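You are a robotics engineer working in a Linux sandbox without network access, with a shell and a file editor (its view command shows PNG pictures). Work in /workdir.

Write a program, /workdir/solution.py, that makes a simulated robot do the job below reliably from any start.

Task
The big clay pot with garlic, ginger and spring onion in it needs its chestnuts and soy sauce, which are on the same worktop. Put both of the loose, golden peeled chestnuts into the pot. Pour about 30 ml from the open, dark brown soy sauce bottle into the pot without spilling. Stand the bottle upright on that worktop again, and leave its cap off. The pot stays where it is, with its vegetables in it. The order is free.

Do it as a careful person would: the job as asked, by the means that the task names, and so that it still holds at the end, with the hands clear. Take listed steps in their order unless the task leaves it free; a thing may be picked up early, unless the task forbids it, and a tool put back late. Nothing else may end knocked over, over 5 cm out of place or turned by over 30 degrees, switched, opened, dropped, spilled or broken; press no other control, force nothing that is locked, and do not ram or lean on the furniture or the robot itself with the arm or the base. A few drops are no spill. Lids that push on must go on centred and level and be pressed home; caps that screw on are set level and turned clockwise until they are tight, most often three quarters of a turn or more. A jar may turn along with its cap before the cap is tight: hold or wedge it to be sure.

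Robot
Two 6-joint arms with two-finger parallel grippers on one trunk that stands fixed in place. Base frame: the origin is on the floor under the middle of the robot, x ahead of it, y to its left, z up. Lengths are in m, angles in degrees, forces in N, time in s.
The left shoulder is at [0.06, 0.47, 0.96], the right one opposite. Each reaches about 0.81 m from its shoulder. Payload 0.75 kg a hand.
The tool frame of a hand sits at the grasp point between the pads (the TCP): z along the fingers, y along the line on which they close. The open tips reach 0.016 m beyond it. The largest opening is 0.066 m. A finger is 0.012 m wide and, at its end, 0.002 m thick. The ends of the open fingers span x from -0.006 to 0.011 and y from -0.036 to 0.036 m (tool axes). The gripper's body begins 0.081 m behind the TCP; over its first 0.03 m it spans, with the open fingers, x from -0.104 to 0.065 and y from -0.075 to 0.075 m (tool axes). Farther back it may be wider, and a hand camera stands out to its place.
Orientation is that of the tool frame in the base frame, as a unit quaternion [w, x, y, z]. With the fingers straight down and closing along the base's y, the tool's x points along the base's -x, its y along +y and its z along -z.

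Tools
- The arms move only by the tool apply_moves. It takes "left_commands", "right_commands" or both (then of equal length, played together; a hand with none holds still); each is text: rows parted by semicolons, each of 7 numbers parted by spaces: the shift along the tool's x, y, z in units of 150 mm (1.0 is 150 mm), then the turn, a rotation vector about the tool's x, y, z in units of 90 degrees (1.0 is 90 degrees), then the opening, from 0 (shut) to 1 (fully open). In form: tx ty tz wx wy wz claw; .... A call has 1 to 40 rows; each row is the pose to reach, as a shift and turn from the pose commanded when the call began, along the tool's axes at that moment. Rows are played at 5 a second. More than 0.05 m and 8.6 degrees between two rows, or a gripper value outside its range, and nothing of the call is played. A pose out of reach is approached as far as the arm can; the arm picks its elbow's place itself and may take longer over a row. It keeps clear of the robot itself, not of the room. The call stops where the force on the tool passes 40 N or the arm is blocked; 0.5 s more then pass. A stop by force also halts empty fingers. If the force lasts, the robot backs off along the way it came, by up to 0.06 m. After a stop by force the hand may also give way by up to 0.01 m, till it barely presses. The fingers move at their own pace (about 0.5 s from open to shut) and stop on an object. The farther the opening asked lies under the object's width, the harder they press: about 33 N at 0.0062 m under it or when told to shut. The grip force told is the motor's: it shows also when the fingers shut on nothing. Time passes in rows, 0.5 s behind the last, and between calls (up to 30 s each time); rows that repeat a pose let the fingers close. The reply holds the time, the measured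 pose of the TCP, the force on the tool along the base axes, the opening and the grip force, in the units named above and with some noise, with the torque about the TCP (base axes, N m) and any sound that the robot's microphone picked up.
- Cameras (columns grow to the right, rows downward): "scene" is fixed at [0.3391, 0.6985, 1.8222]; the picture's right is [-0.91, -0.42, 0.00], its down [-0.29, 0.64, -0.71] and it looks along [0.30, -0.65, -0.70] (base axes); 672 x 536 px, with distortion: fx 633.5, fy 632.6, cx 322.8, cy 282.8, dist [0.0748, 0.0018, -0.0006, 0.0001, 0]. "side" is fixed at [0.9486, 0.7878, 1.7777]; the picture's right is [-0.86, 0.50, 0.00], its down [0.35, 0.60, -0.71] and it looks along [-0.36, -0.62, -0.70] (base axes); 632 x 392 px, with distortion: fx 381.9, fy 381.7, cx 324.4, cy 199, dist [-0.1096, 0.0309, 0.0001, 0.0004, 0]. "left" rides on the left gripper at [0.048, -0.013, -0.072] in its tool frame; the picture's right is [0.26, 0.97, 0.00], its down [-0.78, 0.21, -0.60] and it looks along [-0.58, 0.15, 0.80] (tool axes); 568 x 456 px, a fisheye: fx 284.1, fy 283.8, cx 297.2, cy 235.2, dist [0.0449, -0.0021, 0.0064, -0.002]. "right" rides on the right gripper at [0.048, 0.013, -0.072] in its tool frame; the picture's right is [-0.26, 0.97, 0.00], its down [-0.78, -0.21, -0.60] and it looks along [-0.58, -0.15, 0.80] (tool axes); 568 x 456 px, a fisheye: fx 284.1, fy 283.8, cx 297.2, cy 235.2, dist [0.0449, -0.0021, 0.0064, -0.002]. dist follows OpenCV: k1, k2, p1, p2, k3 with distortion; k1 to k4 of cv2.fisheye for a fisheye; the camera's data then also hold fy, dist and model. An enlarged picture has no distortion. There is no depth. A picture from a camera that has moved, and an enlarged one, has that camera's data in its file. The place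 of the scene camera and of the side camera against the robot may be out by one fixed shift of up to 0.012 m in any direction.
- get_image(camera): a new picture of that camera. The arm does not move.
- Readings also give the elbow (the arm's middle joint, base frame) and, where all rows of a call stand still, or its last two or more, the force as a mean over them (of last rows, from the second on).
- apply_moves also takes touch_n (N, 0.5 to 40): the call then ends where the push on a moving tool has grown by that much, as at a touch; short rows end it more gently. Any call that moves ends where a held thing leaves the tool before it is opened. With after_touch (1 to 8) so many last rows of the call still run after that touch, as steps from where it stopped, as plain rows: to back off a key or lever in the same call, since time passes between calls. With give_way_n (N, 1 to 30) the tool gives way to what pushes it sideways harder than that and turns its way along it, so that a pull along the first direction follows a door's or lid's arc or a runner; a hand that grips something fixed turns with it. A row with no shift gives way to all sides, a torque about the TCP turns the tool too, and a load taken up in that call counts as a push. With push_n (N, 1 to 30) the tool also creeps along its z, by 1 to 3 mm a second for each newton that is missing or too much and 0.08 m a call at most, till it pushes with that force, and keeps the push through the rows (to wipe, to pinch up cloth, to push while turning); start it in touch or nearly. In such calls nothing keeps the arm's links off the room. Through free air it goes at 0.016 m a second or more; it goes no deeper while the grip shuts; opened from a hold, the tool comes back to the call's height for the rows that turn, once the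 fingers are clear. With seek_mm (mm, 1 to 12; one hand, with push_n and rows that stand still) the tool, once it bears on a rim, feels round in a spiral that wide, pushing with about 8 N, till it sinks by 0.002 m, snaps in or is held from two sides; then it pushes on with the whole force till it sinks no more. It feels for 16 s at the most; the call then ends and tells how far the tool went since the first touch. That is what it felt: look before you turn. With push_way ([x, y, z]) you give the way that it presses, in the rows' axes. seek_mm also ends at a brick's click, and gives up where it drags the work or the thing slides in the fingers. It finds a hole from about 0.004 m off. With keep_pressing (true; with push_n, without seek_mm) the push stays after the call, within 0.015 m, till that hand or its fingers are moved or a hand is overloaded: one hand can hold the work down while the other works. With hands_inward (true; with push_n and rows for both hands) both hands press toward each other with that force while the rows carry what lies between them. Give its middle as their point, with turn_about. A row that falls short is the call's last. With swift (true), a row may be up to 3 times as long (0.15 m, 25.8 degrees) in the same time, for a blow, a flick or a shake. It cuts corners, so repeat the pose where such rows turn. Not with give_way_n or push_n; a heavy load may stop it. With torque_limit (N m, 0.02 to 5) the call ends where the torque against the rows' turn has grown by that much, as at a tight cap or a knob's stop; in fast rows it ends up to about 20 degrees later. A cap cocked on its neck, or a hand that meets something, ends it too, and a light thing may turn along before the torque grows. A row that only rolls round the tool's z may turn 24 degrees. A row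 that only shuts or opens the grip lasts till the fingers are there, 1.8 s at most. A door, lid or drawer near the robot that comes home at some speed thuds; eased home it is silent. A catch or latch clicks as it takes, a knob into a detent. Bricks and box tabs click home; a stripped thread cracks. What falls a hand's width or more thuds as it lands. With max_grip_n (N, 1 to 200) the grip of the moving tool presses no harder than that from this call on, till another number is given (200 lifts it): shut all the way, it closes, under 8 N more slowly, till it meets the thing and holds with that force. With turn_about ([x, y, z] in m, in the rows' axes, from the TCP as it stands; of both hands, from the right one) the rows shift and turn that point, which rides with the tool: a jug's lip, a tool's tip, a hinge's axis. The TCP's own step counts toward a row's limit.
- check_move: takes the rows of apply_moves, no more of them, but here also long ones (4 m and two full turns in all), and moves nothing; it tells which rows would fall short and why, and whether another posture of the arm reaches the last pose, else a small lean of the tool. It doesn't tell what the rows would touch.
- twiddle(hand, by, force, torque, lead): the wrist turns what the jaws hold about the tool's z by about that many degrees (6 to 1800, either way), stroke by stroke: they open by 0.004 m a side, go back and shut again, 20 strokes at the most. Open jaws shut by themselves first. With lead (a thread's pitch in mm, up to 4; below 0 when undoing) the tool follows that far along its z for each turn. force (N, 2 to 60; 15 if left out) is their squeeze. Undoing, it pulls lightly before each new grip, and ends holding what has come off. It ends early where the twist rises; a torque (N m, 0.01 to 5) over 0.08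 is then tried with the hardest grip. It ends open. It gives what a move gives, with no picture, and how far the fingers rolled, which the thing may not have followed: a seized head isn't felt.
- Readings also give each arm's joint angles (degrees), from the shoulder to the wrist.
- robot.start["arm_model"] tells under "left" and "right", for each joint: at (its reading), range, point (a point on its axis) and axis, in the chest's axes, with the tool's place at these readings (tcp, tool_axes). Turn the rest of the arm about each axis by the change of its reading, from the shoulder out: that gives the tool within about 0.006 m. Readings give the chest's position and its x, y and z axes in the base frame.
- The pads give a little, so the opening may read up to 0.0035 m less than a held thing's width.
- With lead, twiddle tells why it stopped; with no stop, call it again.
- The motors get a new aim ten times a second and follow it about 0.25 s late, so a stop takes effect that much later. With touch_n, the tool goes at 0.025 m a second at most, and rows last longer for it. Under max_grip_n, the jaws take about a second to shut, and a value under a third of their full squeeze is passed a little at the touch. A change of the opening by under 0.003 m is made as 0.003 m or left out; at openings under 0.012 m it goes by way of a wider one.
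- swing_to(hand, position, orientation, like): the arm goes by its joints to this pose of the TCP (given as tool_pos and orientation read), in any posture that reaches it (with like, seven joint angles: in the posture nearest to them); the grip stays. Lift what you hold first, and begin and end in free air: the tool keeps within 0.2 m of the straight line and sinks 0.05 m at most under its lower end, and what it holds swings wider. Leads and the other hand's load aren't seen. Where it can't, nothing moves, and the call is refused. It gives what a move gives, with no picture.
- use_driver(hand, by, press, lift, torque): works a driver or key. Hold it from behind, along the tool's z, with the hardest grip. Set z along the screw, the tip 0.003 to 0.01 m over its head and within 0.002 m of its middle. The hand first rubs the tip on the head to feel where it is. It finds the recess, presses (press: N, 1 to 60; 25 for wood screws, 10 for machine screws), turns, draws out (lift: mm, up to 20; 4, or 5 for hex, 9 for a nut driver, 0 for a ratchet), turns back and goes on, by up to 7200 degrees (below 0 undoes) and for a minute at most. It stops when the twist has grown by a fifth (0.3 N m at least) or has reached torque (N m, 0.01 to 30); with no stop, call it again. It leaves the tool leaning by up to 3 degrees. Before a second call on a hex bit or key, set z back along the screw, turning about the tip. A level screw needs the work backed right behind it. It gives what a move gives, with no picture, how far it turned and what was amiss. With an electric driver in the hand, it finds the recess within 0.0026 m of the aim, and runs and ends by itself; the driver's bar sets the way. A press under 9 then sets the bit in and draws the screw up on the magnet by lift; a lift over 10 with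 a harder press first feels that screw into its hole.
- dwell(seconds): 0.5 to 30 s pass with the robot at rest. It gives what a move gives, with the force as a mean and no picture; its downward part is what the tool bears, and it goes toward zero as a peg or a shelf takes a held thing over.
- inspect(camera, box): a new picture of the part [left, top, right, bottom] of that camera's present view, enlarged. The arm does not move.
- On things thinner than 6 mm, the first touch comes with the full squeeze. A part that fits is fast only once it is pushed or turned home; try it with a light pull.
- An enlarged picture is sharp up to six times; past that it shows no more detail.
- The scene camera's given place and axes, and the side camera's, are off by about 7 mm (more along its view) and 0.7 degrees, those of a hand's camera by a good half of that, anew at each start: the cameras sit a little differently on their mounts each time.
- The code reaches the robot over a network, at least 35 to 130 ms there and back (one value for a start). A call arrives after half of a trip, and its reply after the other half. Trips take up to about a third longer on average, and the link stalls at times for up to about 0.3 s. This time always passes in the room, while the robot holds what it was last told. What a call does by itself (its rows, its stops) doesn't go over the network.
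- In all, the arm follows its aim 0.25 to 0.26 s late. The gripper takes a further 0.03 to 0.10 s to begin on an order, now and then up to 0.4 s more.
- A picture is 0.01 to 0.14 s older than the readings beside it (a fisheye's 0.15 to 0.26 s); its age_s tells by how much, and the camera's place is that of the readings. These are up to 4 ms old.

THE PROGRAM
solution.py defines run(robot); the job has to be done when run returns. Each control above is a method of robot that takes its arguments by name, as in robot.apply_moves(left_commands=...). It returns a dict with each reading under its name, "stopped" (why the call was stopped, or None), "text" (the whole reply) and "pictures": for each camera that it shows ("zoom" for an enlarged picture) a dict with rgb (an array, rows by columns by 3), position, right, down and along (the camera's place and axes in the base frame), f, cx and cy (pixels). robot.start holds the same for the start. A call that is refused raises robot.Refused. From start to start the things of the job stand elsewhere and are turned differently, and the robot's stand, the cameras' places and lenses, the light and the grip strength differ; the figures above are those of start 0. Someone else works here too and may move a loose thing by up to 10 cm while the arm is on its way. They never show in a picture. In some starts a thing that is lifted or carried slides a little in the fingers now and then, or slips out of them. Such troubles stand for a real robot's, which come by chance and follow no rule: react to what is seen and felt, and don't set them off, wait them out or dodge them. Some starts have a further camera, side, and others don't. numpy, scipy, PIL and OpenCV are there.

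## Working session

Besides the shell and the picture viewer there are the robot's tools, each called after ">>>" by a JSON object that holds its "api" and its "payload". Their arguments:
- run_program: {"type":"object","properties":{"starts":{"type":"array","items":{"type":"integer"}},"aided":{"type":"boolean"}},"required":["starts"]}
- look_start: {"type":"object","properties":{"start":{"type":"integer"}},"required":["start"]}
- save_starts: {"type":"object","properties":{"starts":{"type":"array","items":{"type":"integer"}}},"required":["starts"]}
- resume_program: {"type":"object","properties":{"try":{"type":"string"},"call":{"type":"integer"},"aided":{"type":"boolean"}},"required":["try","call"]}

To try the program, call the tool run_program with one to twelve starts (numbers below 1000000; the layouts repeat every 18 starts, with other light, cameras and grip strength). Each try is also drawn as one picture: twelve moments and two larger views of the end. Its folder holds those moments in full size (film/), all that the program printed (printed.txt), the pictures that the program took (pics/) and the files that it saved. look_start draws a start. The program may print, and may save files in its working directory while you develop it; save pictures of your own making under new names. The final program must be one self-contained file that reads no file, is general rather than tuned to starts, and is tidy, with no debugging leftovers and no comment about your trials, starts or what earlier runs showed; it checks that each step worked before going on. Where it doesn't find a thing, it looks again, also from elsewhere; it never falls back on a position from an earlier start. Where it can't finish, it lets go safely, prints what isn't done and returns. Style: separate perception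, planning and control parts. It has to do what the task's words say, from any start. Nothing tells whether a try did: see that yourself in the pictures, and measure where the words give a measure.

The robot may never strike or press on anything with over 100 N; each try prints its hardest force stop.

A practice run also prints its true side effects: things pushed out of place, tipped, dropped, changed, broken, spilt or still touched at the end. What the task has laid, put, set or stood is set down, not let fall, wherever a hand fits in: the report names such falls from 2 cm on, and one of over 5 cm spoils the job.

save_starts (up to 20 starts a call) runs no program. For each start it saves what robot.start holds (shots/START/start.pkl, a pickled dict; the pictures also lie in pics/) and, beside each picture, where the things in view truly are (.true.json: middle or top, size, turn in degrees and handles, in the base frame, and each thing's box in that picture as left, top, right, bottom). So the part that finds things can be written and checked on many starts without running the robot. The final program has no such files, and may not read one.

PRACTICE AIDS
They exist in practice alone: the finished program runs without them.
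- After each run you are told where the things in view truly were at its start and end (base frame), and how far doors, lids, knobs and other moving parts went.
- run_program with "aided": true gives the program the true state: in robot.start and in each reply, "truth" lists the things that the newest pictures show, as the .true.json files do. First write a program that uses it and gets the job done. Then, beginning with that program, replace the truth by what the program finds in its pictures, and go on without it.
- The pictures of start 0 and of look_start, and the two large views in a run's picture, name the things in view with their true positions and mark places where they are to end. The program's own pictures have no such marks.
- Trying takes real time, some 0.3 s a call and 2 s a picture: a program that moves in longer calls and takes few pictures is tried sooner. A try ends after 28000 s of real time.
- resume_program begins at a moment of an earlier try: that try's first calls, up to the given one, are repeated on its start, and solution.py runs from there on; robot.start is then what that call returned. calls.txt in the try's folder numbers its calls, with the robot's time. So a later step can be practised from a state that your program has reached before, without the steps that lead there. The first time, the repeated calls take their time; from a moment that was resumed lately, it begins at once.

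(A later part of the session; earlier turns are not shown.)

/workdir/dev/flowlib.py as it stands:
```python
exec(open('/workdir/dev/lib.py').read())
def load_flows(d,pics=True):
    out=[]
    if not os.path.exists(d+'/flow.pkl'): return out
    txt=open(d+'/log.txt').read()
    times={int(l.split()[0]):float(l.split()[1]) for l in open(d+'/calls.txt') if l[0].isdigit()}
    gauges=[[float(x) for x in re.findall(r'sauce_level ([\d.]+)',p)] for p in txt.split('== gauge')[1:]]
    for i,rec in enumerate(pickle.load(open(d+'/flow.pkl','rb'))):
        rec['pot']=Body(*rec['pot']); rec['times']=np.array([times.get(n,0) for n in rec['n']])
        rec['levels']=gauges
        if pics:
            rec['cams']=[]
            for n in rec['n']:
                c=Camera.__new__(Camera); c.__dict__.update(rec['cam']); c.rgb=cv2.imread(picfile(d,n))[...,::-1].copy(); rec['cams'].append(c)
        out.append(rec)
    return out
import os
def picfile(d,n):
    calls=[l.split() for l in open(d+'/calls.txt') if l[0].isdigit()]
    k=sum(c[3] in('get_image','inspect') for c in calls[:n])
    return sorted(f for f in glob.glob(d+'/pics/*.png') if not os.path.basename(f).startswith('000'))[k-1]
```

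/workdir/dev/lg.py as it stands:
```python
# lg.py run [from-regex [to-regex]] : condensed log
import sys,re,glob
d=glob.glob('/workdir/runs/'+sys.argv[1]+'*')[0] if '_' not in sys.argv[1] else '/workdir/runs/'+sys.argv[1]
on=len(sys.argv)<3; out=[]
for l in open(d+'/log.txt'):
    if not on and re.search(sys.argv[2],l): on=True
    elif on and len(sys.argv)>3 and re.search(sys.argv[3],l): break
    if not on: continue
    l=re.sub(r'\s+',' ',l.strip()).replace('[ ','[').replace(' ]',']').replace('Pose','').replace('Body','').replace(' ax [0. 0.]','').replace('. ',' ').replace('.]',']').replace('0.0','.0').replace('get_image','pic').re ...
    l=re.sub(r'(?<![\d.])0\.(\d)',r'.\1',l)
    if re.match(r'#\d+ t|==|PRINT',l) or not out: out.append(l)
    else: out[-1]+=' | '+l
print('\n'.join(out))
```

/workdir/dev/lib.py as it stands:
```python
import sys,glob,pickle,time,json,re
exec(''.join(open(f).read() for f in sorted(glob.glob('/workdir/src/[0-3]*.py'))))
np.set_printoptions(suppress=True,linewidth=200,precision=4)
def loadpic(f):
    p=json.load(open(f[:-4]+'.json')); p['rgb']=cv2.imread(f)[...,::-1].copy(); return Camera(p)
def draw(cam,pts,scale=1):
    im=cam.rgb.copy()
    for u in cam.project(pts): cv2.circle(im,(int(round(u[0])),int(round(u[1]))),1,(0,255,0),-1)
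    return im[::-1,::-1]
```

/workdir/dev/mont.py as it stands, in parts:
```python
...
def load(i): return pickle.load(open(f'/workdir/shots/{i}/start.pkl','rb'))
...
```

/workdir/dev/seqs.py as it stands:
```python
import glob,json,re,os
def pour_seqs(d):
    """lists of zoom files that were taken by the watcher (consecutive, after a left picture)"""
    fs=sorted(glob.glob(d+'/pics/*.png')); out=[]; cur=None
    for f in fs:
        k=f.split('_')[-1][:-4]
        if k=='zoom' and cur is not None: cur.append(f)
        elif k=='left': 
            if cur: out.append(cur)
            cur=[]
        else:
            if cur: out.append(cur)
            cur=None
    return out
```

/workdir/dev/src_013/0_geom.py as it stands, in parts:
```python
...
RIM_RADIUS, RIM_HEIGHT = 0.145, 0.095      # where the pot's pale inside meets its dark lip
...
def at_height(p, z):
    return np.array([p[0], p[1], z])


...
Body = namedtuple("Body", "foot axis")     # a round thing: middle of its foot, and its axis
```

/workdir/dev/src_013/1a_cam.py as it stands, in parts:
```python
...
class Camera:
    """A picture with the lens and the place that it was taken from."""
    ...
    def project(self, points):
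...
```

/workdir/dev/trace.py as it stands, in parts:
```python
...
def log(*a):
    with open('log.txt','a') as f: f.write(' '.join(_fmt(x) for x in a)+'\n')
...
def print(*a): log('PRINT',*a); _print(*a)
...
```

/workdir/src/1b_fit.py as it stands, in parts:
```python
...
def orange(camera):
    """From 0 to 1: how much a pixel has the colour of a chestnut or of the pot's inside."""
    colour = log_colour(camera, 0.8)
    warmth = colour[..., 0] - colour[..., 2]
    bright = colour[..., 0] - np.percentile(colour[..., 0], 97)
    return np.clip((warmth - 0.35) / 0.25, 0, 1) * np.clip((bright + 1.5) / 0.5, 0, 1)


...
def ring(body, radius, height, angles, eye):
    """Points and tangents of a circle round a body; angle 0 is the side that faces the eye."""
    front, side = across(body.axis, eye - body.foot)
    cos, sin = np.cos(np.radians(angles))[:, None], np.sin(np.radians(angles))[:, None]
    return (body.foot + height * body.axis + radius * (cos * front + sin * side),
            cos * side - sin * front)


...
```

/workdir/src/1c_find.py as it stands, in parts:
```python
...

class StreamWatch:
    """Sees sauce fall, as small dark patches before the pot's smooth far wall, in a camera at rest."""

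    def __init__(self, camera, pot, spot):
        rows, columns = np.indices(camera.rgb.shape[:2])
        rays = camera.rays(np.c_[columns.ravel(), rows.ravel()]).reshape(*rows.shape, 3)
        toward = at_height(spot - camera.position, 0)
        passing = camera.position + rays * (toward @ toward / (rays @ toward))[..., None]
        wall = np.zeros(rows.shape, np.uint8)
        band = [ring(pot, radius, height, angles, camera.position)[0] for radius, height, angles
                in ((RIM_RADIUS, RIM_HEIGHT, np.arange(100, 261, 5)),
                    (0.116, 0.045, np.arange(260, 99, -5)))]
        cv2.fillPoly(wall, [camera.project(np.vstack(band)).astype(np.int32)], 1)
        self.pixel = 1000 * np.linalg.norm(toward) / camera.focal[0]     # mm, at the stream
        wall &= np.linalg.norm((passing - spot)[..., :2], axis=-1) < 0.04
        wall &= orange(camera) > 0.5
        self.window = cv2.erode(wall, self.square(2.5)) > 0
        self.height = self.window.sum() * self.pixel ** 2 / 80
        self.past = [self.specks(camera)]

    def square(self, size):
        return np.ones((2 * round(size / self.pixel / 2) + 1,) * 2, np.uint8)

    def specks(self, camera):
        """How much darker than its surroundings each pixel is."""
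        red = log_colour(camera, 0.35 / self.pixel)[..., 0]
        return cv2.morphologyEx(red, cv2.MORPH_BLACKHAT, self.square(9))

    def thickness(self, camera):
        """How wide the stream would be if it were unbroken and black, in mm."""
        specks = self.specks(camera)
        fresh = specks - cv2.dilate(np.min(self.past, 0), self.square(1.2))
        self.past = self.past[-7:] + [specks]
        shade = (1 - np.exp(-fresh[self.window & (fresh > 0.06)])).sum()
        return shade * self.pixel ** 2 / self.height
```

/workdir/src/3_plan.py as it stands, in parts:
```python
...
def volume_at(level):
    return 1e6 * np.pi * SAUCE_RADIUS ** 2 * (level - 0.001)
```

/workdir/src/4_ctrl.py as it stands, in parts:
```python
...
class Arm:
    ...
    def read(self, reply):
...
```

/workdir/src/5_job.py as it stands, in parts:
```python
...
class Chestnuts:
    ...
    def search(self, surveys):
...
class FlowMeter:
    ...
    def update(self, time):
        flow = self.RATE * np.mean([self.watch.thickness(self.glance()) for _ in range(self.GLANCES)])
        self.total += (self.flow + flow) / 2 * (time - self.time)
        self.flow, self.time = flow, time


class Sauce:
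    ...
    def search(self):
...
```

View /workdir/dev/v.png

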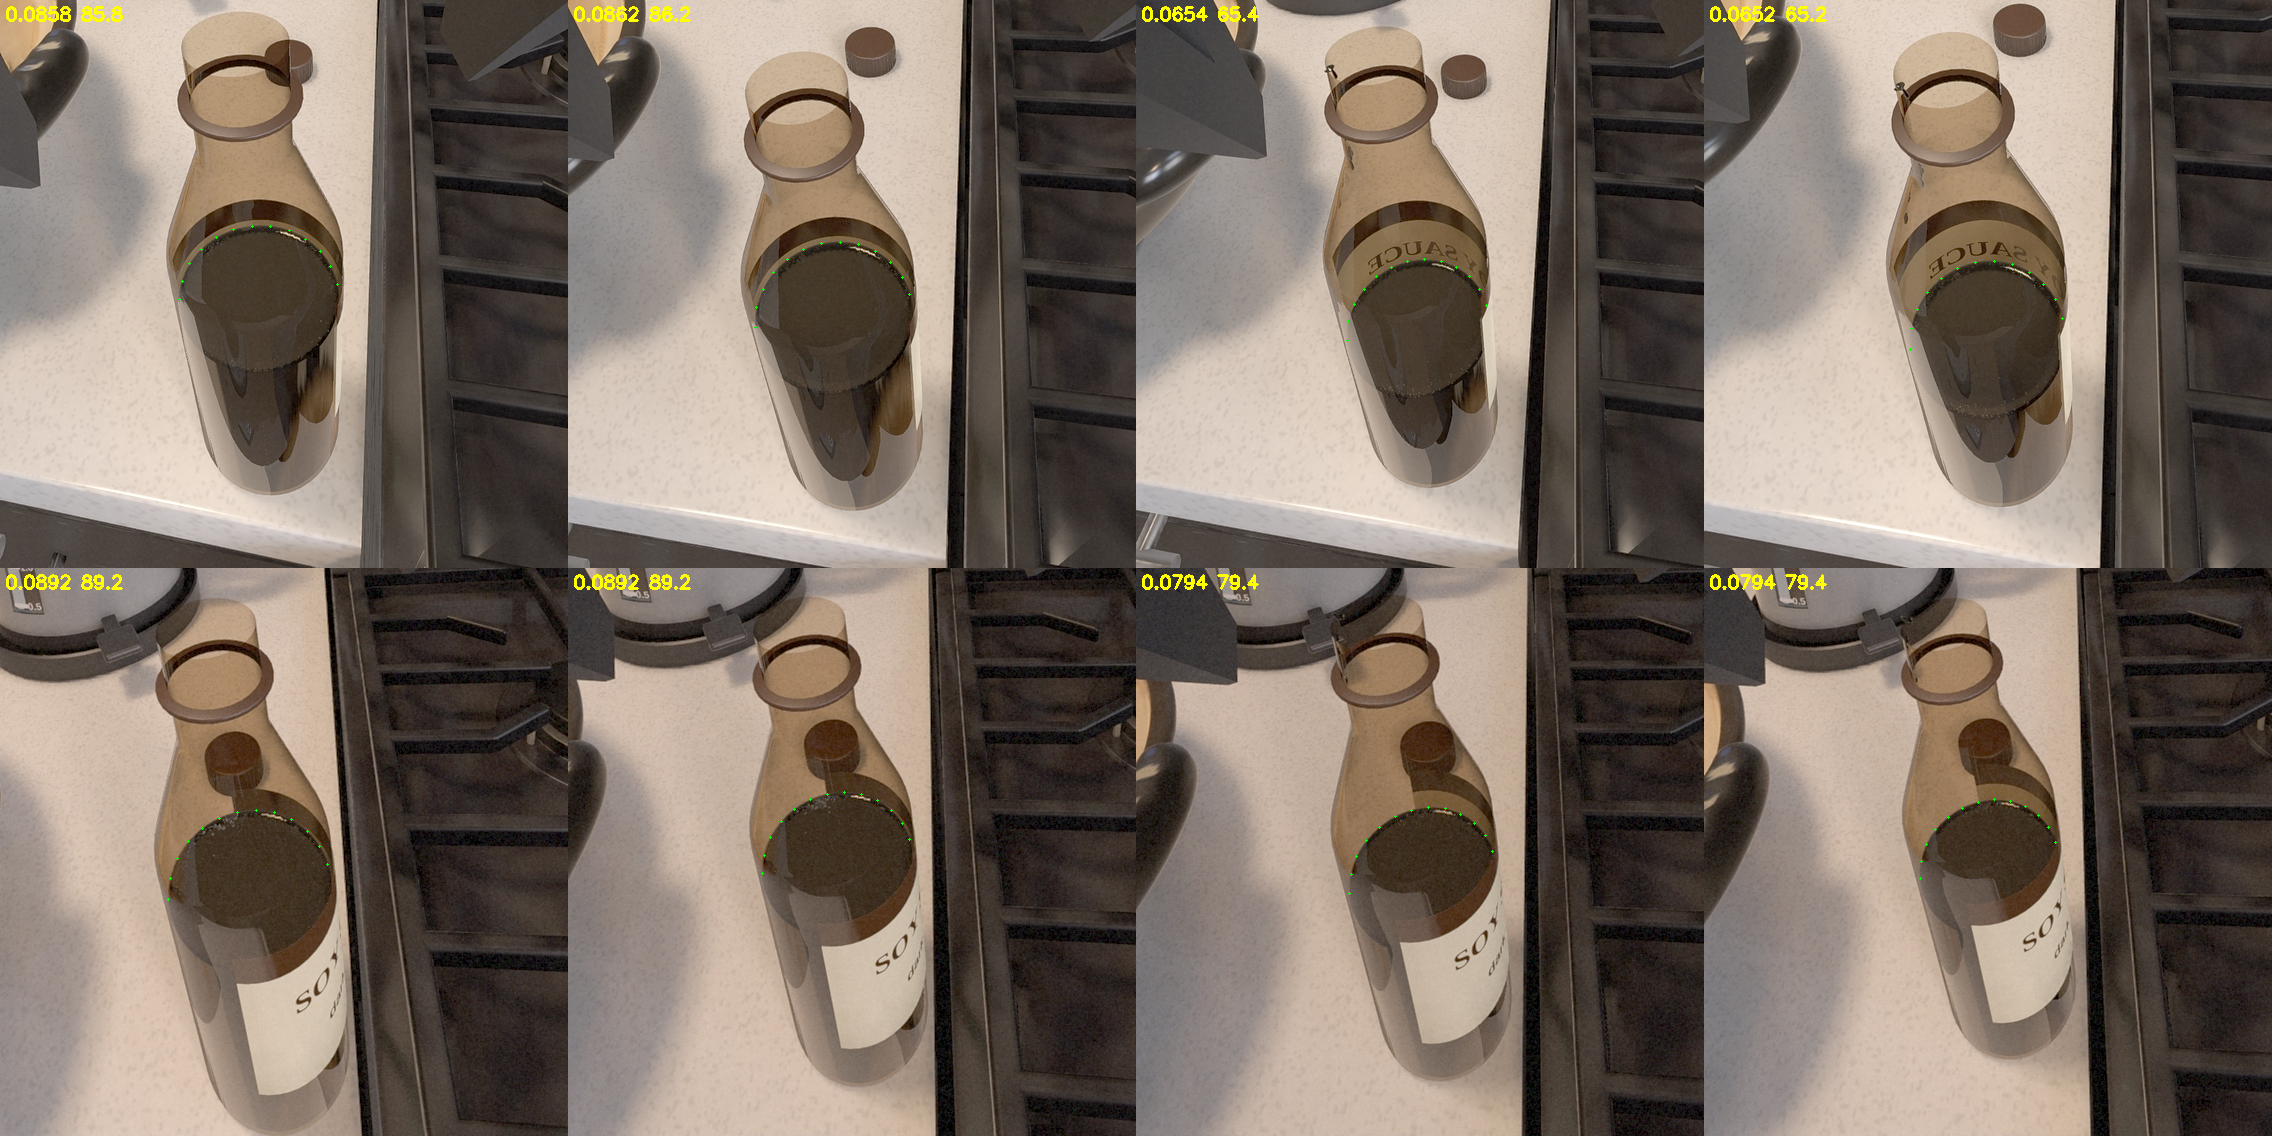

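```bash
cd /workdir && cat > dev/t15.py <<'E'
exec(open('/workdir/dev/flowlib.py').read())
rows=[]
def lin(c,px): return cv2.GaussianBlur((c.rgb/255.).astype(np.float32)**2.2,(0,0),.5/px)
for d in sorted(sum([glob.glob('runs/'+a+'*') for a in sys.argv[1:]],[])):
  for r in load_flows(d):
    W=StreamWatch(r['cams'][0],r['pot'],r['spot']); m=np.array(r['m']); k=np.argsort(-m); first=np.nonzero(m>.03)[0][0]
    dry=np.mean([lin(c,W.pixel) for c in r['cams'][first-6:first-1]],0)
    vis=[];vis2=[]
    for i in (first-2,k[0],k[2],k[4],k[6],k[9],k[12],k[18],len(m)-1):
        x=lin(r['cams'][i+1],W.pixel); s=(x[...,0]-x[...,2])/(dry[...,0]-dry[...,2]+1e-4); g=(x[...,2]-s*dry[...,2])/(dry[...,0]+1e-4)
        ys,xs=np.nonzero(W.window); sl=np.s_[ys.min()-10:ys.max()+10,xs.min()-10:xs.max()+10]
        f=lambda a:cv2.resize(np.clip(a*W.window*255,0,255).astype(np.uint8)[sl][::-1,::-1],(200,170))
        vis.append(f(s*.7)); vis2.append(f(g*4+.3))
    rows+=[np.hstack(vis),np.hstack(vis2)]
cv2.imwrite('dev/v.png',np.vstack(rows))
E
python3 dev/t15.py 017
```

```text
(no output)
```

View /workdir/dev/v.png

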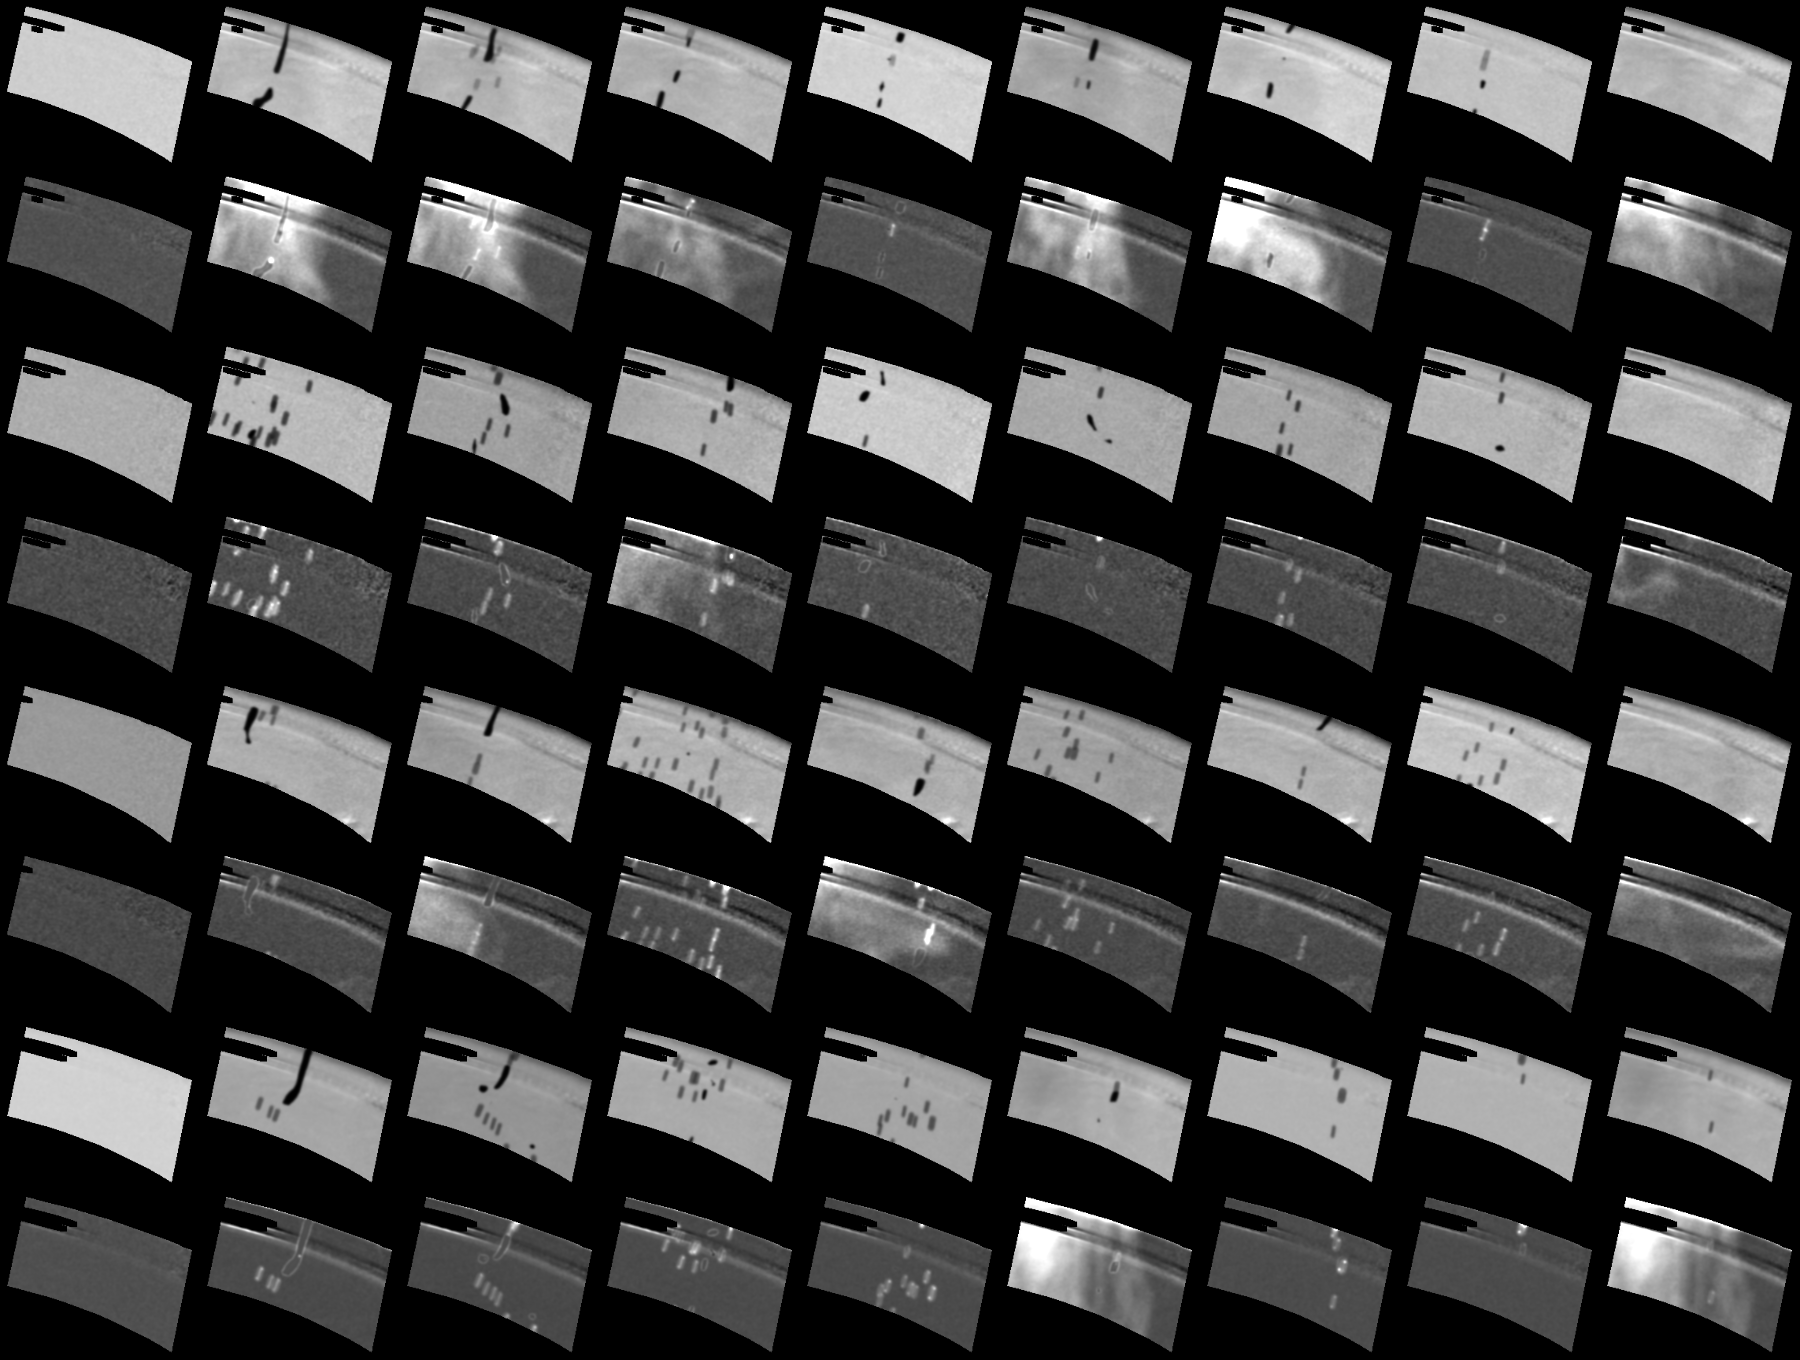

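```bash
cd /workdir && cat > dev/t16.py <<'E'
exec(open('/workdir/dev/flowlib.py').read()); exec(open('/workdir/dev/seqs.py').read())
def old(d):
    rec=pickle.load(open(d+'/flow.pkl','rb')); fs=pour_seqs(d)[0]; cams=[]
    for f,(t,dd) in zip(fs,rec['cams']):
        c=Camera.__new__(Camera); c.__dict__.update(dd); c.rgb=cv2.imread(f)[...,::-1].copy(); cams.append(c)
    rec['times']=np.array([t for t,_ in rec['cams']]); rec['cams']=cams; rec['pot']=Body(*rec['pot'])
    rec['levels']=[[float(x) for x in re.findall(r'sauce_level ([\d.]+)',p)] for p in open(d+'/log.txt').read().split('== gauge')[1:]]
    return [rec]
def feats(W,c):
    x=cv2.GaussianBlur((c.rgb/255.).astype(np.float32)**2.2,(0,0),.3/W.pixel); ch=np.maximum(x[...,0]-x[...,2],0)
    bg=cv2.morphologyEx(cv2.GaussianBlur(ch,(0,0),.6/W.pixel),cv2.MORPH_CLOSE,W.square(9)); a=1-ch/(bg+1e-5)
    return a
out=[]
for d in sorted(sum([glob.glob('runs/'+a+'*') for a in sys.argv[1:]],[])):
  for r in (old(d) if '016' in d else load_flows(d)):
    W=StreamWatch(r['cams'][0],r['pot'],r['spot']); a0=cv2.dilate(feats(W,r['cams'][0]),W.square(1.2)); win=W.window&(a0<.25); H=win.sum()*W.pixel**2/80; F=[]
    for c in r['cams']:
        a=feats(W,c); black=cv2.morphologyEx(((a>.8)&win).astype(np.uint8),cv2.MORPH_OPEN,np.ones((2,2),np.uint8)); halo=cv2.dilate(black,W.square(1.5))>0
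        dt=cv2.distanceTransform(((a>.55)&halo).astype(np.uint8),cv2.DIST_L2,5)*W.pixel
        F.append([(a*(halo&win&(a>.25))).sum()*W.pixel**2/H,(a*(~halo&win&(a>.25))).sum()*W.pixel**2/H,dt.sum()*W.pixel**2/H])
    F=np.array(F); L=r['levels']; got=volume_at(np.mean(L[0]))-volume_at(np.mean(L[-1]))
    if '016' in d: I=np.trapezoid(F,r['times'],axis=0)
    else: I=np.trapezoid(F[1:].reshape(len(r['t']),-1,3).mean(1),r['t'],axis=0)
    print(d,'%.1f'%got,I,'H %.0f'%H,F[:12].max(0)); out.append([got,*I])
out=np.array(out)
for cols in ([1],[3],[1,2],[3,2]):
    k=np.linalg.lstsq(out[:,cols],out[:,0],rcond=None)[0]; print(cols,k,np.round(out[:,cols]@k-out[:,0],1))
E
python3 dev/t16.py 016 017
```

```text
runs/016_start109 43.6 [4.3845 3.4309 3.7668] H 49 [0.     0.9044 0.    ]
runs/016_start111 27.4 [1.553  6.6451 1.107 ] H 53 [0.     0.0317 0.    ]
runs/017_start114 30.1 [3.4859 1.5785 2.7351] H 49 [0. 0. 0.]
runs/017_start117 20.7 [2.7343 5.8464 2.388 ] H 48 [0.     0.0008 0.    ]
runs/017_start120 28.2 [2.4302 6.0064 1.9567] H 51 [0.     0.0186 0.    ]
runs/017_start123 17.7 [2.5689 2.8089 2.186 ] H 45 [0. 0. 0.]
[1] [9.4746] [ -2.1 -12.7   2.9   5.3  -5.2   6.6]
[3] [11.2982] [ -1.1 -14.9   0.8   6.3  -6.1   7. ]
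[1, 2] [7.6769 1.4077] [-5.1 -6.1 -1.2  8.6 -1.1  6. ]
[3, 2] [8.8669 1.6023] [-4.7 -6.9 -3.4  9.9 -1.3  6.2]
```

```bash
cd /workdir && python3 dev/lg.py 014_start124 '== pour' '== stand' | cut -c1-260 | tail -22; python3 dev/lg.py 017_start117 '== pour' '== stand' | cut -c1-260 | head -12
```

```text
#98 t142.5 r n3 ([.6532 -.1093 1.0832] y12 p18) err [-0 2 -14] [-1.5 .4 -.6] F [-18 -15 -6] w .0495 g33 q [38 35 60 -60 30 -19] T78.12 | #99 inspect left [(B, [.636, -.1, 1.087], 77)] | dark_area -> .0
#100 t143.9 r n3 ([.6533 -.1092 1.0833] y12 p18) err [0 2 -13] [-1.5 .3 -.3] F [-10 -7 -3] w .0495 g34 q [38 35 60 -60 30 -19] T78.48 | #101 inspect left [(B, [.637, -.1, 1.087], 78)] | dark_area -> .0
#102 t145.2 r n3 ([.6537 -.1093 1.0835] y12 p18) err [0 2 -13] [-1.4 .2 -.1] F [-8 -4 -1] w .0495 g33 q [38 35 60 -60 30 -20] T78.94 | #103 inspect left | dark_area -> .0
#104 t146.6 r n3 ([.6541 -.1097 1.0842] y12 p18) err [1 1 -13] [-1.2 .4 -.2] F [-2 -0 -1] w .0495 g32 q [38 35 60 -61 30 -20] T79.77 | #105 inspect left [(B, [.637, -.1, 1.087], 79)] | dark_area -> .0
#106 t147.9 r n3 ([.654 -.1093 1.0835] y12 p18) err [1 2 -13] [-1.5 .3 -.5] F [-11 -8 -4] w .0495 g33 q [38 35 60 -61 30 -21] T80.65 | #107 inspect left [(B, [.637, -.1, 1.086], 80)] | dark_area -> .0
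#108 t149.3 r n3 ([.654 -.1093 1.0833] y12 p18) err [1 2 -13] [-1.5 .3 -.2] F [-7 -6 -3] w .0495 g33 q [38 35 60 -61 30 -21] T80.65 | #109 inspect left | dark_area -> .0
#110 t150.6 r n3 ([.6544 -.1098 1.0837] y12 p18) err [1 1 -13] [-1.3 .4 -.2] F [-9 -8 -3] w .0495 g33 q [38 35 60 -61 30 -21] T81.10 | #111 inspect left [(B, [.638, -.101, 1.086], 80)] | dark_area -> .0
#112 t151.9 r n3 ([.6546 -.1099 1.0837] y12 p18) err [1 1 -13] [-1.1 .4 -.1] F [-4 -2 -1] w .0495 g33 q [38 35 60 -61 30 -21] T81.39 | #113 inspect left [(B, [.638, -.101, 1.086], 81)] | dark_area -> .0
#114 t153.3 r n3 ([.6546 -.1098 1.0834] y12 p18) err [1 1 -13] [-1.1 .4 .2] F [-4 -2 -2] w .0495 g32 q [38 35 60 -61 30 -21] T81.39 | #115 inspect left [(B, [.638, -.1, 1.086], 81)] | dark_area -> .0
#116 t154.7 r n3 ([.6547 -.1098 1.0834] y11 p18) err [1 1 -13] [-1.1 .5 -.6] F [-3 -2 0] w .0495 g33 q [38 35 60 -61 30 -22] T82.48 | #117 inspect left [(B, [.638, -.1, 1.086], 82)] | dark_area -> .0
#118 t156.0 r n3 ([.6542 -.1092 1.0816] y12 p18) err [1 2 -15] [-1.5 .3 -.4] F [-4 -3 -2] w .0495 g33 q [38 35 60 -60 30 -23] T82.46 | #119 inspect left [(B, [.637, -.1, 1.084], 82)] | dark_area -> .0
#120 t157.4 r n3 ([.6543 -.1099 1.0812] y11 p18) err [1 1 -15] [-1.7 .5 -.5] F [-13 -13 -5] w .0495 g32 q [38 35 60 -60 30 -24] T82.86 | #121 inspect left [(B, [.637, -.101, 1.084], 82)] | dark_area -> .0
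#122 t158.7 r n3 ([.6544 -.1099 1.0814] y11 p18) err [1 1 -15] [-1.6 .5 -0] F [-13 -12 -4] w .0495 g33 q [38 35 60 -60 30 -24] T82.83 | #123 inspect left | dark_area -> .0
#124 t160.3 r n3 ([.6545 -.1098 1.0815] y11 p18) err [1 1 -15] [-1.6 .4 -.5] F [-10 -8 -4] w .0495 g33 q [38 35 60 -60 30 -24] T83.58 | #125 inspect left [(B, [.637, -.1, 1.084], 83)] | dark_area -> .0
#126 t161.6 r n3 ([.6544 -.1097 1.0812] y12 p18) err [1 1 -15] [-1.7 .4 -.4] F [-1 2 -1] w .0495 g33 q [38 35 60 -60 30 -25] T83.71 | #127 inspect left | dark_area -> .0
#128 t163.0 r n3 ([.655 -.1093 1.0826] y12 p18) err [2 2 -14] [-1.2 .2 -.1] F [5 6 1] w .0495 g33 q [38 35 60 -61 30 -24] T83.93 | #129 inspect left [(B, [.638, -.1, 1.085], 83)] | dark_area -> .0
#130 t164.3 r n3 ([.6551 -.1094 1.0824] y12 p18) err [2 2 -14] [-1.1 .2 -.2] F [6 6 1] w .0495 g33 q [38 35 60 -62 30 -24] T84.32 | #131 inspect left [(B, [.638, -.1, 1.084], 84)] | dark_area -> .0
#132 t165.9 r n3 ([.6546 -.1086 1.0803] y12 p18) err [1 2 -16] [-1.7 .1 -.9] F [-7 -5 -5] w .0495 g33 q [38 35 60 -60 30 -26] T85.12 | #133 inspect left [(B, [.637, -.099, 1.082], 84)] | dark_area -> 140.9351
#134 t167.2 r n3 ([.6555 -.1096 1.0822] y12 p18) err [2 1 -14] [-1 .3 -.4] F [2 0 -1] w .0495 g33 q [38 35 60 -62 30 -25] T85.82
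#135 t168.4 r n3 ([.6547 -.1087 1.0803] y12 p18) err [1 2 -16] [-1.5 -0 -.3] F [-6 -5 -4] w .0495 g33 q [38 35 60 -61 30 -27] T86.40
#136 t169.6 r n3 ([.6546 -.1095 1.08] y12 p18) err [1 1 -17] [-1.7 .3 -.4] F [-6 -8 -4] w .0495 g33 q [38 35 60 -61 30 -28] T86.81
#138 t176.4 r n3 ([.6553 -.1095 1.0812] y11 p18) err [2 1 -15] [-1.2 .6 -.6] F [4 4 -0] w .0495 g33 q [38 35 60 -62 30 -19] T79.80 | #139 pic right [(N, [.655, .028, .94], 16), (N, [.621, -.014, .932], 11), (B, [.638, -.1, 1.084], 79)] | refind_held (([.078 -.
== pour right left 185.8737 3.0 wall 83
#33 t59.2 r n17 ([.625 -.1173 1.1546] y12 p15) err [2 0 -13] [-1 1 0] F [-8 -8 -5] w .0491 g28 q [40 27 62 -60 33 1] T54.78 | #34 pic right [(B, [.618, -.117, 1.162], 55)] | refind_held (([.0798 -.0023 .0155] [-.962 .01 -.273]), .7146) (3.8s)
#35 t65.8 r n10 ([.644 -.0959 1.0909] y13 p18) err [0 1 -12] [-1.3 .6 0] F [-13 -9 -3] w .049 g27 q [40 35 59 -62 31 -11] T70.85 | #36 pic right [(B, [.637, -.097, 1.096], 70)] | refind_held (([.0799 -.0022 .0159] [-.961 .006 -.275]), .6966) (3.8s) | #37 pic l
#39 t71.4 r n1 ([.6451 -.0966 1.0912] y13 p18) err [1 0 -11] [-1 .5 -.3] F [-13 -12 -6] w .049 g28 q [40 35 59 -63 31 -16] T76.04 | flow .0 total .0
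#44 t72.9 r n1 ([.6453 -.0966 1.0915] y13 p18) err [1 0 -11] [-1 .5 -.2] F [-3 -2 0] w .049 g28 q [40 35 59 -63 31 -17] T76.43 | flow .0 total .0
#49 t74.5 r n1 ([.6446 -.0958 1.09] y13 p18) err [1 1 -13] [-1.3 .4 -.4] F [-16 -14 -6] w .049 g28 q [40 35 59 -62 31 -18] T76.96 | flow .0 total .0
#54 t76.0 r n1 ([.6447 -.0956 1.0901] y13 p18) err [1 1 -12] [-1.3 .4 .1] F [-4 -1 0] w .049 g28 q [40 35 59 -62 31 -18] T77.02 | flow .0 total .0
#59 t77.5 r n1 ([.645 -.0959 1.0903] y13 p18) err [1 1 -12] [-1.2 .4 -.2] F [-4 -2 -0] w .049 g28 q [40 35 59 -63 31 -19] T77.77 | flow .0 total .0
#64 t79.1 r n1 ([.6451 -.0958 1.0901] y13 p18) err [1 1 -12] [-1.2 .4 .1] F [-8 -8 -3] w .049 g28 q [40 35 59 -63 31 -19] T77.98 | flow .0 total .1
#69 t80.6 r n1 ([.6454 -.096 1.0902] y13 p18) err [2 1 -12] [-1.1 .5 -.2] F [-7 -5 -2] w .049 g28 q [40 35 59 -63 31 -19] T78.73 | flow .0 total .1
#74 t82.1 r n1 ([.6452 -.0955 1.0891] y13 p18) err [1 1 -13] [-1.4 .3 -.5] F [-8 -6 -4] w .049 g28 q [40 35 59 -62 31 -21] T79.36 | flow .0 total .1
#79 t83.7 r n1 ([.645 -.0959 1.0884] y13 p18) err [1 1 -14] [-1.4 .5 -.1] F [-15 -14 -6] w .049 g28 q [40 35 59 -62 31 -21] T79.56 | flow .0 total .1
```

```bash
cd /workdir && cat > dev/t17.py <<'E'
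exec(open('/workdir/dev/flowlib.py').read())
rows=[]
for d in sorted(sum([glob.glob('runs/'+a+'*') for a in sys.argv[1:]],[])):
    txt=open(d+'/log.txt').read(); vis=[]
    ns=[int(m[1]) for m in re.finditer(r'#(\d+) get_image right[^\n]*\n\s+refind_held',txt)]
    for n in ns[1:5]:
        v=cv2.imread(picfile(d,n))[::-1,::-1]; vis.append(cv2.resize((255*(v/255.)**.6).astype(np.uint8),None,fx=.75,fy=.75,interpolation=cv2.INTER_AREA))
    rows.append(np.hstack(vis))
cv2.imwrite('dev/v.png',np.vstack(rows))
E
python3 dev/t17.py 017
```

```text
(no output)
```

View /workdir/dev/v.png

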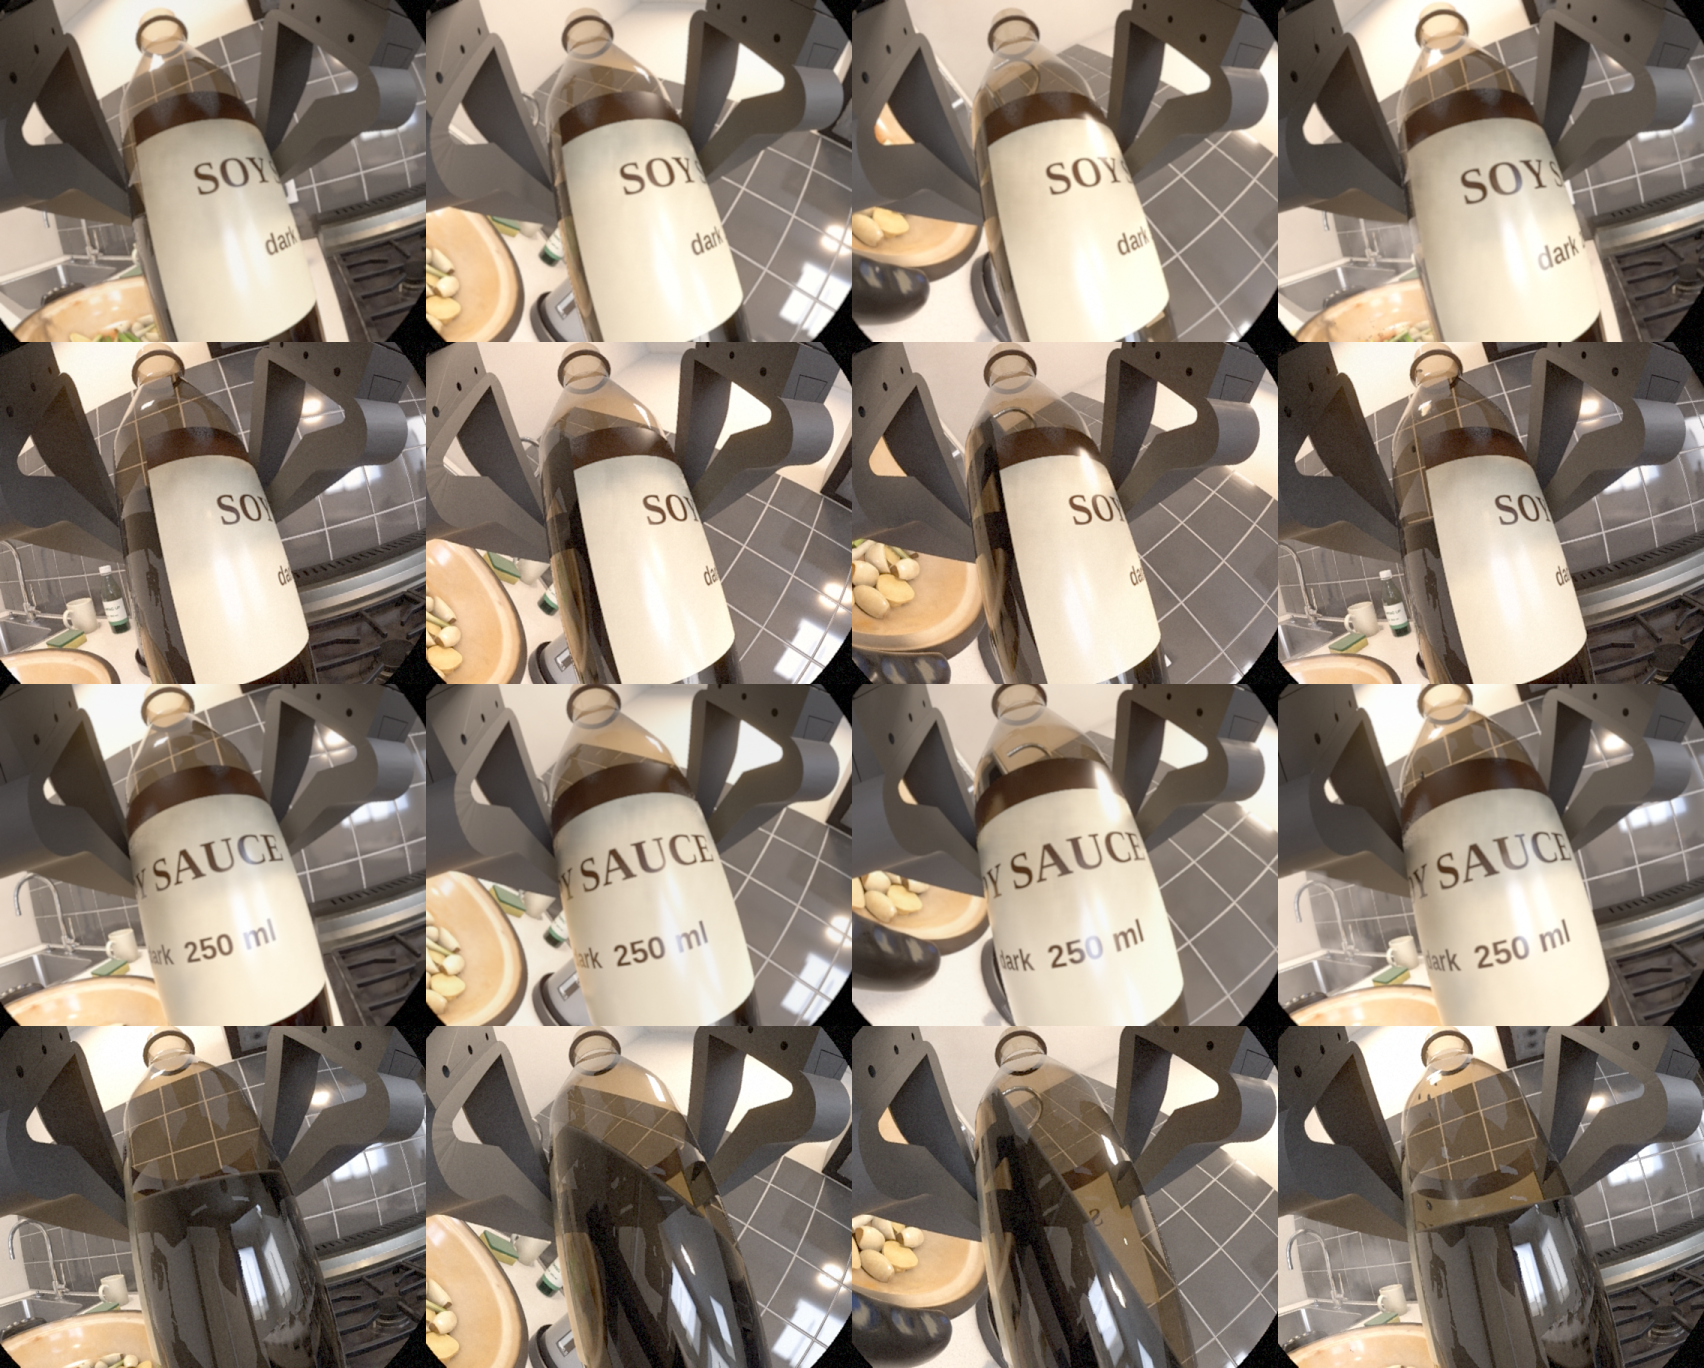

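```bash
cd /workdir && cat > dev/t18.py <<'E'
exec(open('/workdir/dev/flowlib.py').read())
for d in sorted(glob.glob('runs/01[3467]*')):
    txt=open(d+'/log.txt').read()
    for seg in txt.split('== pour')[1:3]:
        seg=seg.split('== gauge')[0]; T=None; true=None; s=[]; ds=[]
        for l in seg.split('\n'):
            m=re.match(r' #\d+ t([\d.]+) .* T([\d.]+)',l)
            if m: T=float(m[2])
            m=re.search(r'soy sauce, \[[^]]*\], ([\d.]+)',l)
            if m and T>50: s.append('%.1f/%s'%(T,m[1])); ds.append((T,T-float(m[1])))
        ds=np.array(ds); k=ds[:,0]>74
        print(d[5:],'read-true %.2f n%d'%(ds[k,1].mean() if k.any() else np.nan,k.sum()),' '.join(s[-14:]))
E
python3 dev/t18.py
```

```text
013_start0 read-true -0.24 n13 73.6/74 77.7/78 78.1/78 78.6/79 79.5/80 79.8/80 80.4/81 82.2/82 82.6/83 83.5/84 85.0/85 85.0/85 86.9/87 79.7/80
014_start110 read-true 0.08 n11 54.2/55 74.1/74 78.3/78 79.1/79 80.5/80 81.1/81 81.8/82 82.0/82 82.9/83 83.7/84 84.8/85 79.7/79
014_start110 read-true 0.85 n5 54.3/54 75.6/75 80.1/79 80.8/80 82.0/81 74.8/74
014_start111 read-true 0.46 n13 73.8/73 77.5/77 78.5/78 78.7/78 79.5/79 81.2/81 81.5/81 82.0/82 82.8/82 83.2/83 83.4/83 84.0/84 84.9/84 79.7/79
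014_start122 read-true -0.48 n1 54.6/55 73.4/74 73.4/74 77.5/78 72.1/73
014_start122 read-true -0.66 n11 54.7/53 72.8/73 72.8/73 77.4/78 78.1/79 79.4/80 80.0/81 80.8/81 81.2/82 81.5/82 82.1/83 82.4/83 83.2/84 77.7/78
014_start124 read-true 0.67 n16 78.5/78 79.8/79 80.7/80 81.1/80 81.4/81 81.4/81 82.5/82 82.5/82 82.9/82 83.6/83 83.9/83 84.3/84 85.1/84 79.8/79
016_start109 read-true -0.38 n13 71.7/73 79.3/80 79.9/80 80.5/81 81.4/82 82.3/83 82.8/83 83.4/84 83.8/84 84.2/85 84.9/85 84.9/85 84.9/85 84.9/85
016_start111 read-true 0.77 n14 80.3/80 80.7/80 81.2/81 81.8/81 82.3/82 83.1/82 83.9/83 84.1/83 84.1/83 85.0/84 85.1/84 85.6/85 86.0/85 86.8/86
017_start114 read-true 0.12 n2 53.5/53 74.1/74 74.1/74
017_start117 read-true nan n0 54.8/55 70.8/70
017_start120 read-true 1.17 n2 54.5/54 74.2/73 74.2/73
017_start123 read-true nan n0 54.0/54 73.3/73 73.3/73
```

```bash
cd /workdir && python3 - <<'E'
s=open('src/1c_find.py').read()
a=s.index('class StreamWatch:')
s=s[:a]+'''class StreamWatch:
    """Sees sauce fall, as small colourless patches before the pot's orange far wall."""

    def __init__(self, camera, pot, mouth):
        rows, columns = np.indices(camera.rgb.shape[:2])
        rays = camera.rays(np.c_[columns.ravel(), rows.ravel()]).reshape(*rows.shape, 3)
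        toward = at_height(mouth - camera.position, 0)
        passing = camera.position + rays * (toward @ toward / (rays @ toward))[..., None]
        wall = np.zeros(rows.shape, np.uint8)
        band = [ring(pot, radius, height, angles, camera.position)[0] for radius, height, angles
                in ((RIM_RADIUS, RIM_HEIGHT, np.arange(100, 261, 5)),
                    (0.116, 0.045, np.arange(260, 99, -5)))]
        cv2.fillPoly(wall, [camera.project(np.vstack(band)).astype(np.int32)], 1)
        self.pixel = 1000 * np.linalg.norm(toward) / camera.focal[0]     # mm, at the stream
        wall &= np.linalg.norm((passing - mouth)[..., :2], axis=-1) < 0.04
        wall &= orange(camera) > 0.5
        self.window = cv2.erode(wall, self.square(2.5)) > 0
        self.height = self.window.sum() * self.pixel ** 2 / 80           # mm of the stream in view
        self.past = [self.cover(camera)]

    def square(self, size):
        return np.ones((2 * round(size / self.pixel / 2) + 1,) * 2, np.uint8)

    def cover(self, camera):
        """From 0 to 1: how much of the colour round it a pixel has lost."""
        red, _, blue = cv2.split(cv2.LUT(camera.rgb, np.linspace(0, 1, 256, dtype=np.float32) ** 2.2))
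        colour = cv2.GaussianBlur(np.maximum(red - blue, 0), (0, 0), 0.3 / self.pixel)
        wall = cv2.morphologyEx(cv2.GaussianBlur(colour, (0, 0), 0.6 / self.pixel),
                                cv2.MORPH_CLOSE, self.square(9))
        return 1 - colour / (wall + 1e-5)

    def thickness(self, camera):
        """How wide the stream would be if unbroken, in mm; pale spray counts for little."""
        cover = self.cover(camera)
        fresh = cover > cv2.dilate(np.min(self.past, 0), self.square(1.2)) + 0.25
        self.past = self.past[-7:] + [cover]
        return (cover[self.window & fresh] ** 4).sum() * self.pixel ** 2 / self.height


'''
open('src/1c_find.py','w').write(s)
E
cat > dev/t16.py <<'E'
exec(open('/workdir/dev/flowlib.py').read()); exec(open('/workdir/dev/seqs.py').read())
def old(d):
    rec=pickle.load(open(d+'/flow.pkl','rb')); fs=pour_seqs(d)[0]; cams=[]
    for f,(t,dd) in zip(fs,rec['cams']):
        c=Camera.__new__(Camera); c.__dict__.update(dd); c.rgb=cv2.imread(f)[...,::-1].copy(); cams.append(c)
    rec['times']=np.array([t for t,_ in rec['cams']]); rec['cams']=cams; rec['pot']=Body(*rec['pot'])
    rec['levels']=[[float(x) for x in re.findall(r'sauce_level ([\d.]+)',p)] for p in open(d+'/log.txt').read().split('== gauge')[1:]]
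    return [rec]
for d in sorted(sum([glob.glob('runs/'+a+'*') for a in sys.argv[1:]],[])):
  for r in (old(d) if '016' in d else load_flows(d)):
    W=StreamWatch(r['cams'][0],r['pot'],r['spot']); t=time.process_time(); F=np.array([0]+[W.thickness(c) for c in r['cams'][1:]]); t=(time.process_time()-t)/len(F)
    L=r['levels']; got=volume_at(np.mean(L[0]))-volume_at(np.mean(L[-1]))
    if '016' in d: I=np.trapezoid(F,r['times'],axis=0)
    else: I=np.trapezoid(F[1:].reshape(len(r['t']),-1).mean(1),r['t'],axis=0)
    print(d,'%.1f %.2f ratio %.1f'%(got,I,got/I),'%.3fs'%t,' '.join('%.0f'%(100*x) for x in F[np.argmax(F>.002)-1:]))
E
python3 dev/t16.py 016 017
```

```text
runs/016_start109 43.6 2.79 ratio 15.6 0.014s 0 6 16 24 73 1 36 14 45 34 17 7 1 0 0 0 0 0 0 0
runs/016_start111 27.4 1.11 ratio 24.8 0.012s 0 0 7 0 3 7 3 13 26 13 22 10 0 0 1 1 0 0 0 0
runs/017_start114 30.1 2.15 ratio 14.0 0.012s 0 0 0 0 1 0 0 0 30 11 9 17 17 35 2 10 25 1 0 20 0 0 1 0 0 0 0 0 0 0 0 0 0 0 0 0 23 24 13 6 31 31 106 65 74 40 40 18 20 8 6 7 15 18 1 12 0 0 0 0 0
runs/017_start117 20.7 2.84 ratio 7.3 0.013s 0 18 8 25 83 38 93 13 20 31 19 2 9 2 0 1 0 15 16 34 67 51 36 11 10 8 40 34 12 5 0 0 2 8 0 10 9 0 3 6 7 0 0 0 0
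runs/017_start120 28.2 1.94 ratio 14.5 0.012s 0 0 0 0 0 6 2 7 7 1 1 3 2 3 2 3 2 1 0 1 1 1 6 1 1 5 6 0 0 0 0 0 0 0 0 0 8 5 76 15 7 6 7 9 29 63 56 57 5 48 42 3 16 20 8 8 4 31 34 6 10 2 0 0 0 0 0 0
runs/017_start123 17.7 2.13 ratio 8.3 0.013s 0 0 5 1 6 4 10 4 5 0 0 0 0 8 16 5 31 116 73 169 75 22 5 21 24 2 0 0 1
```

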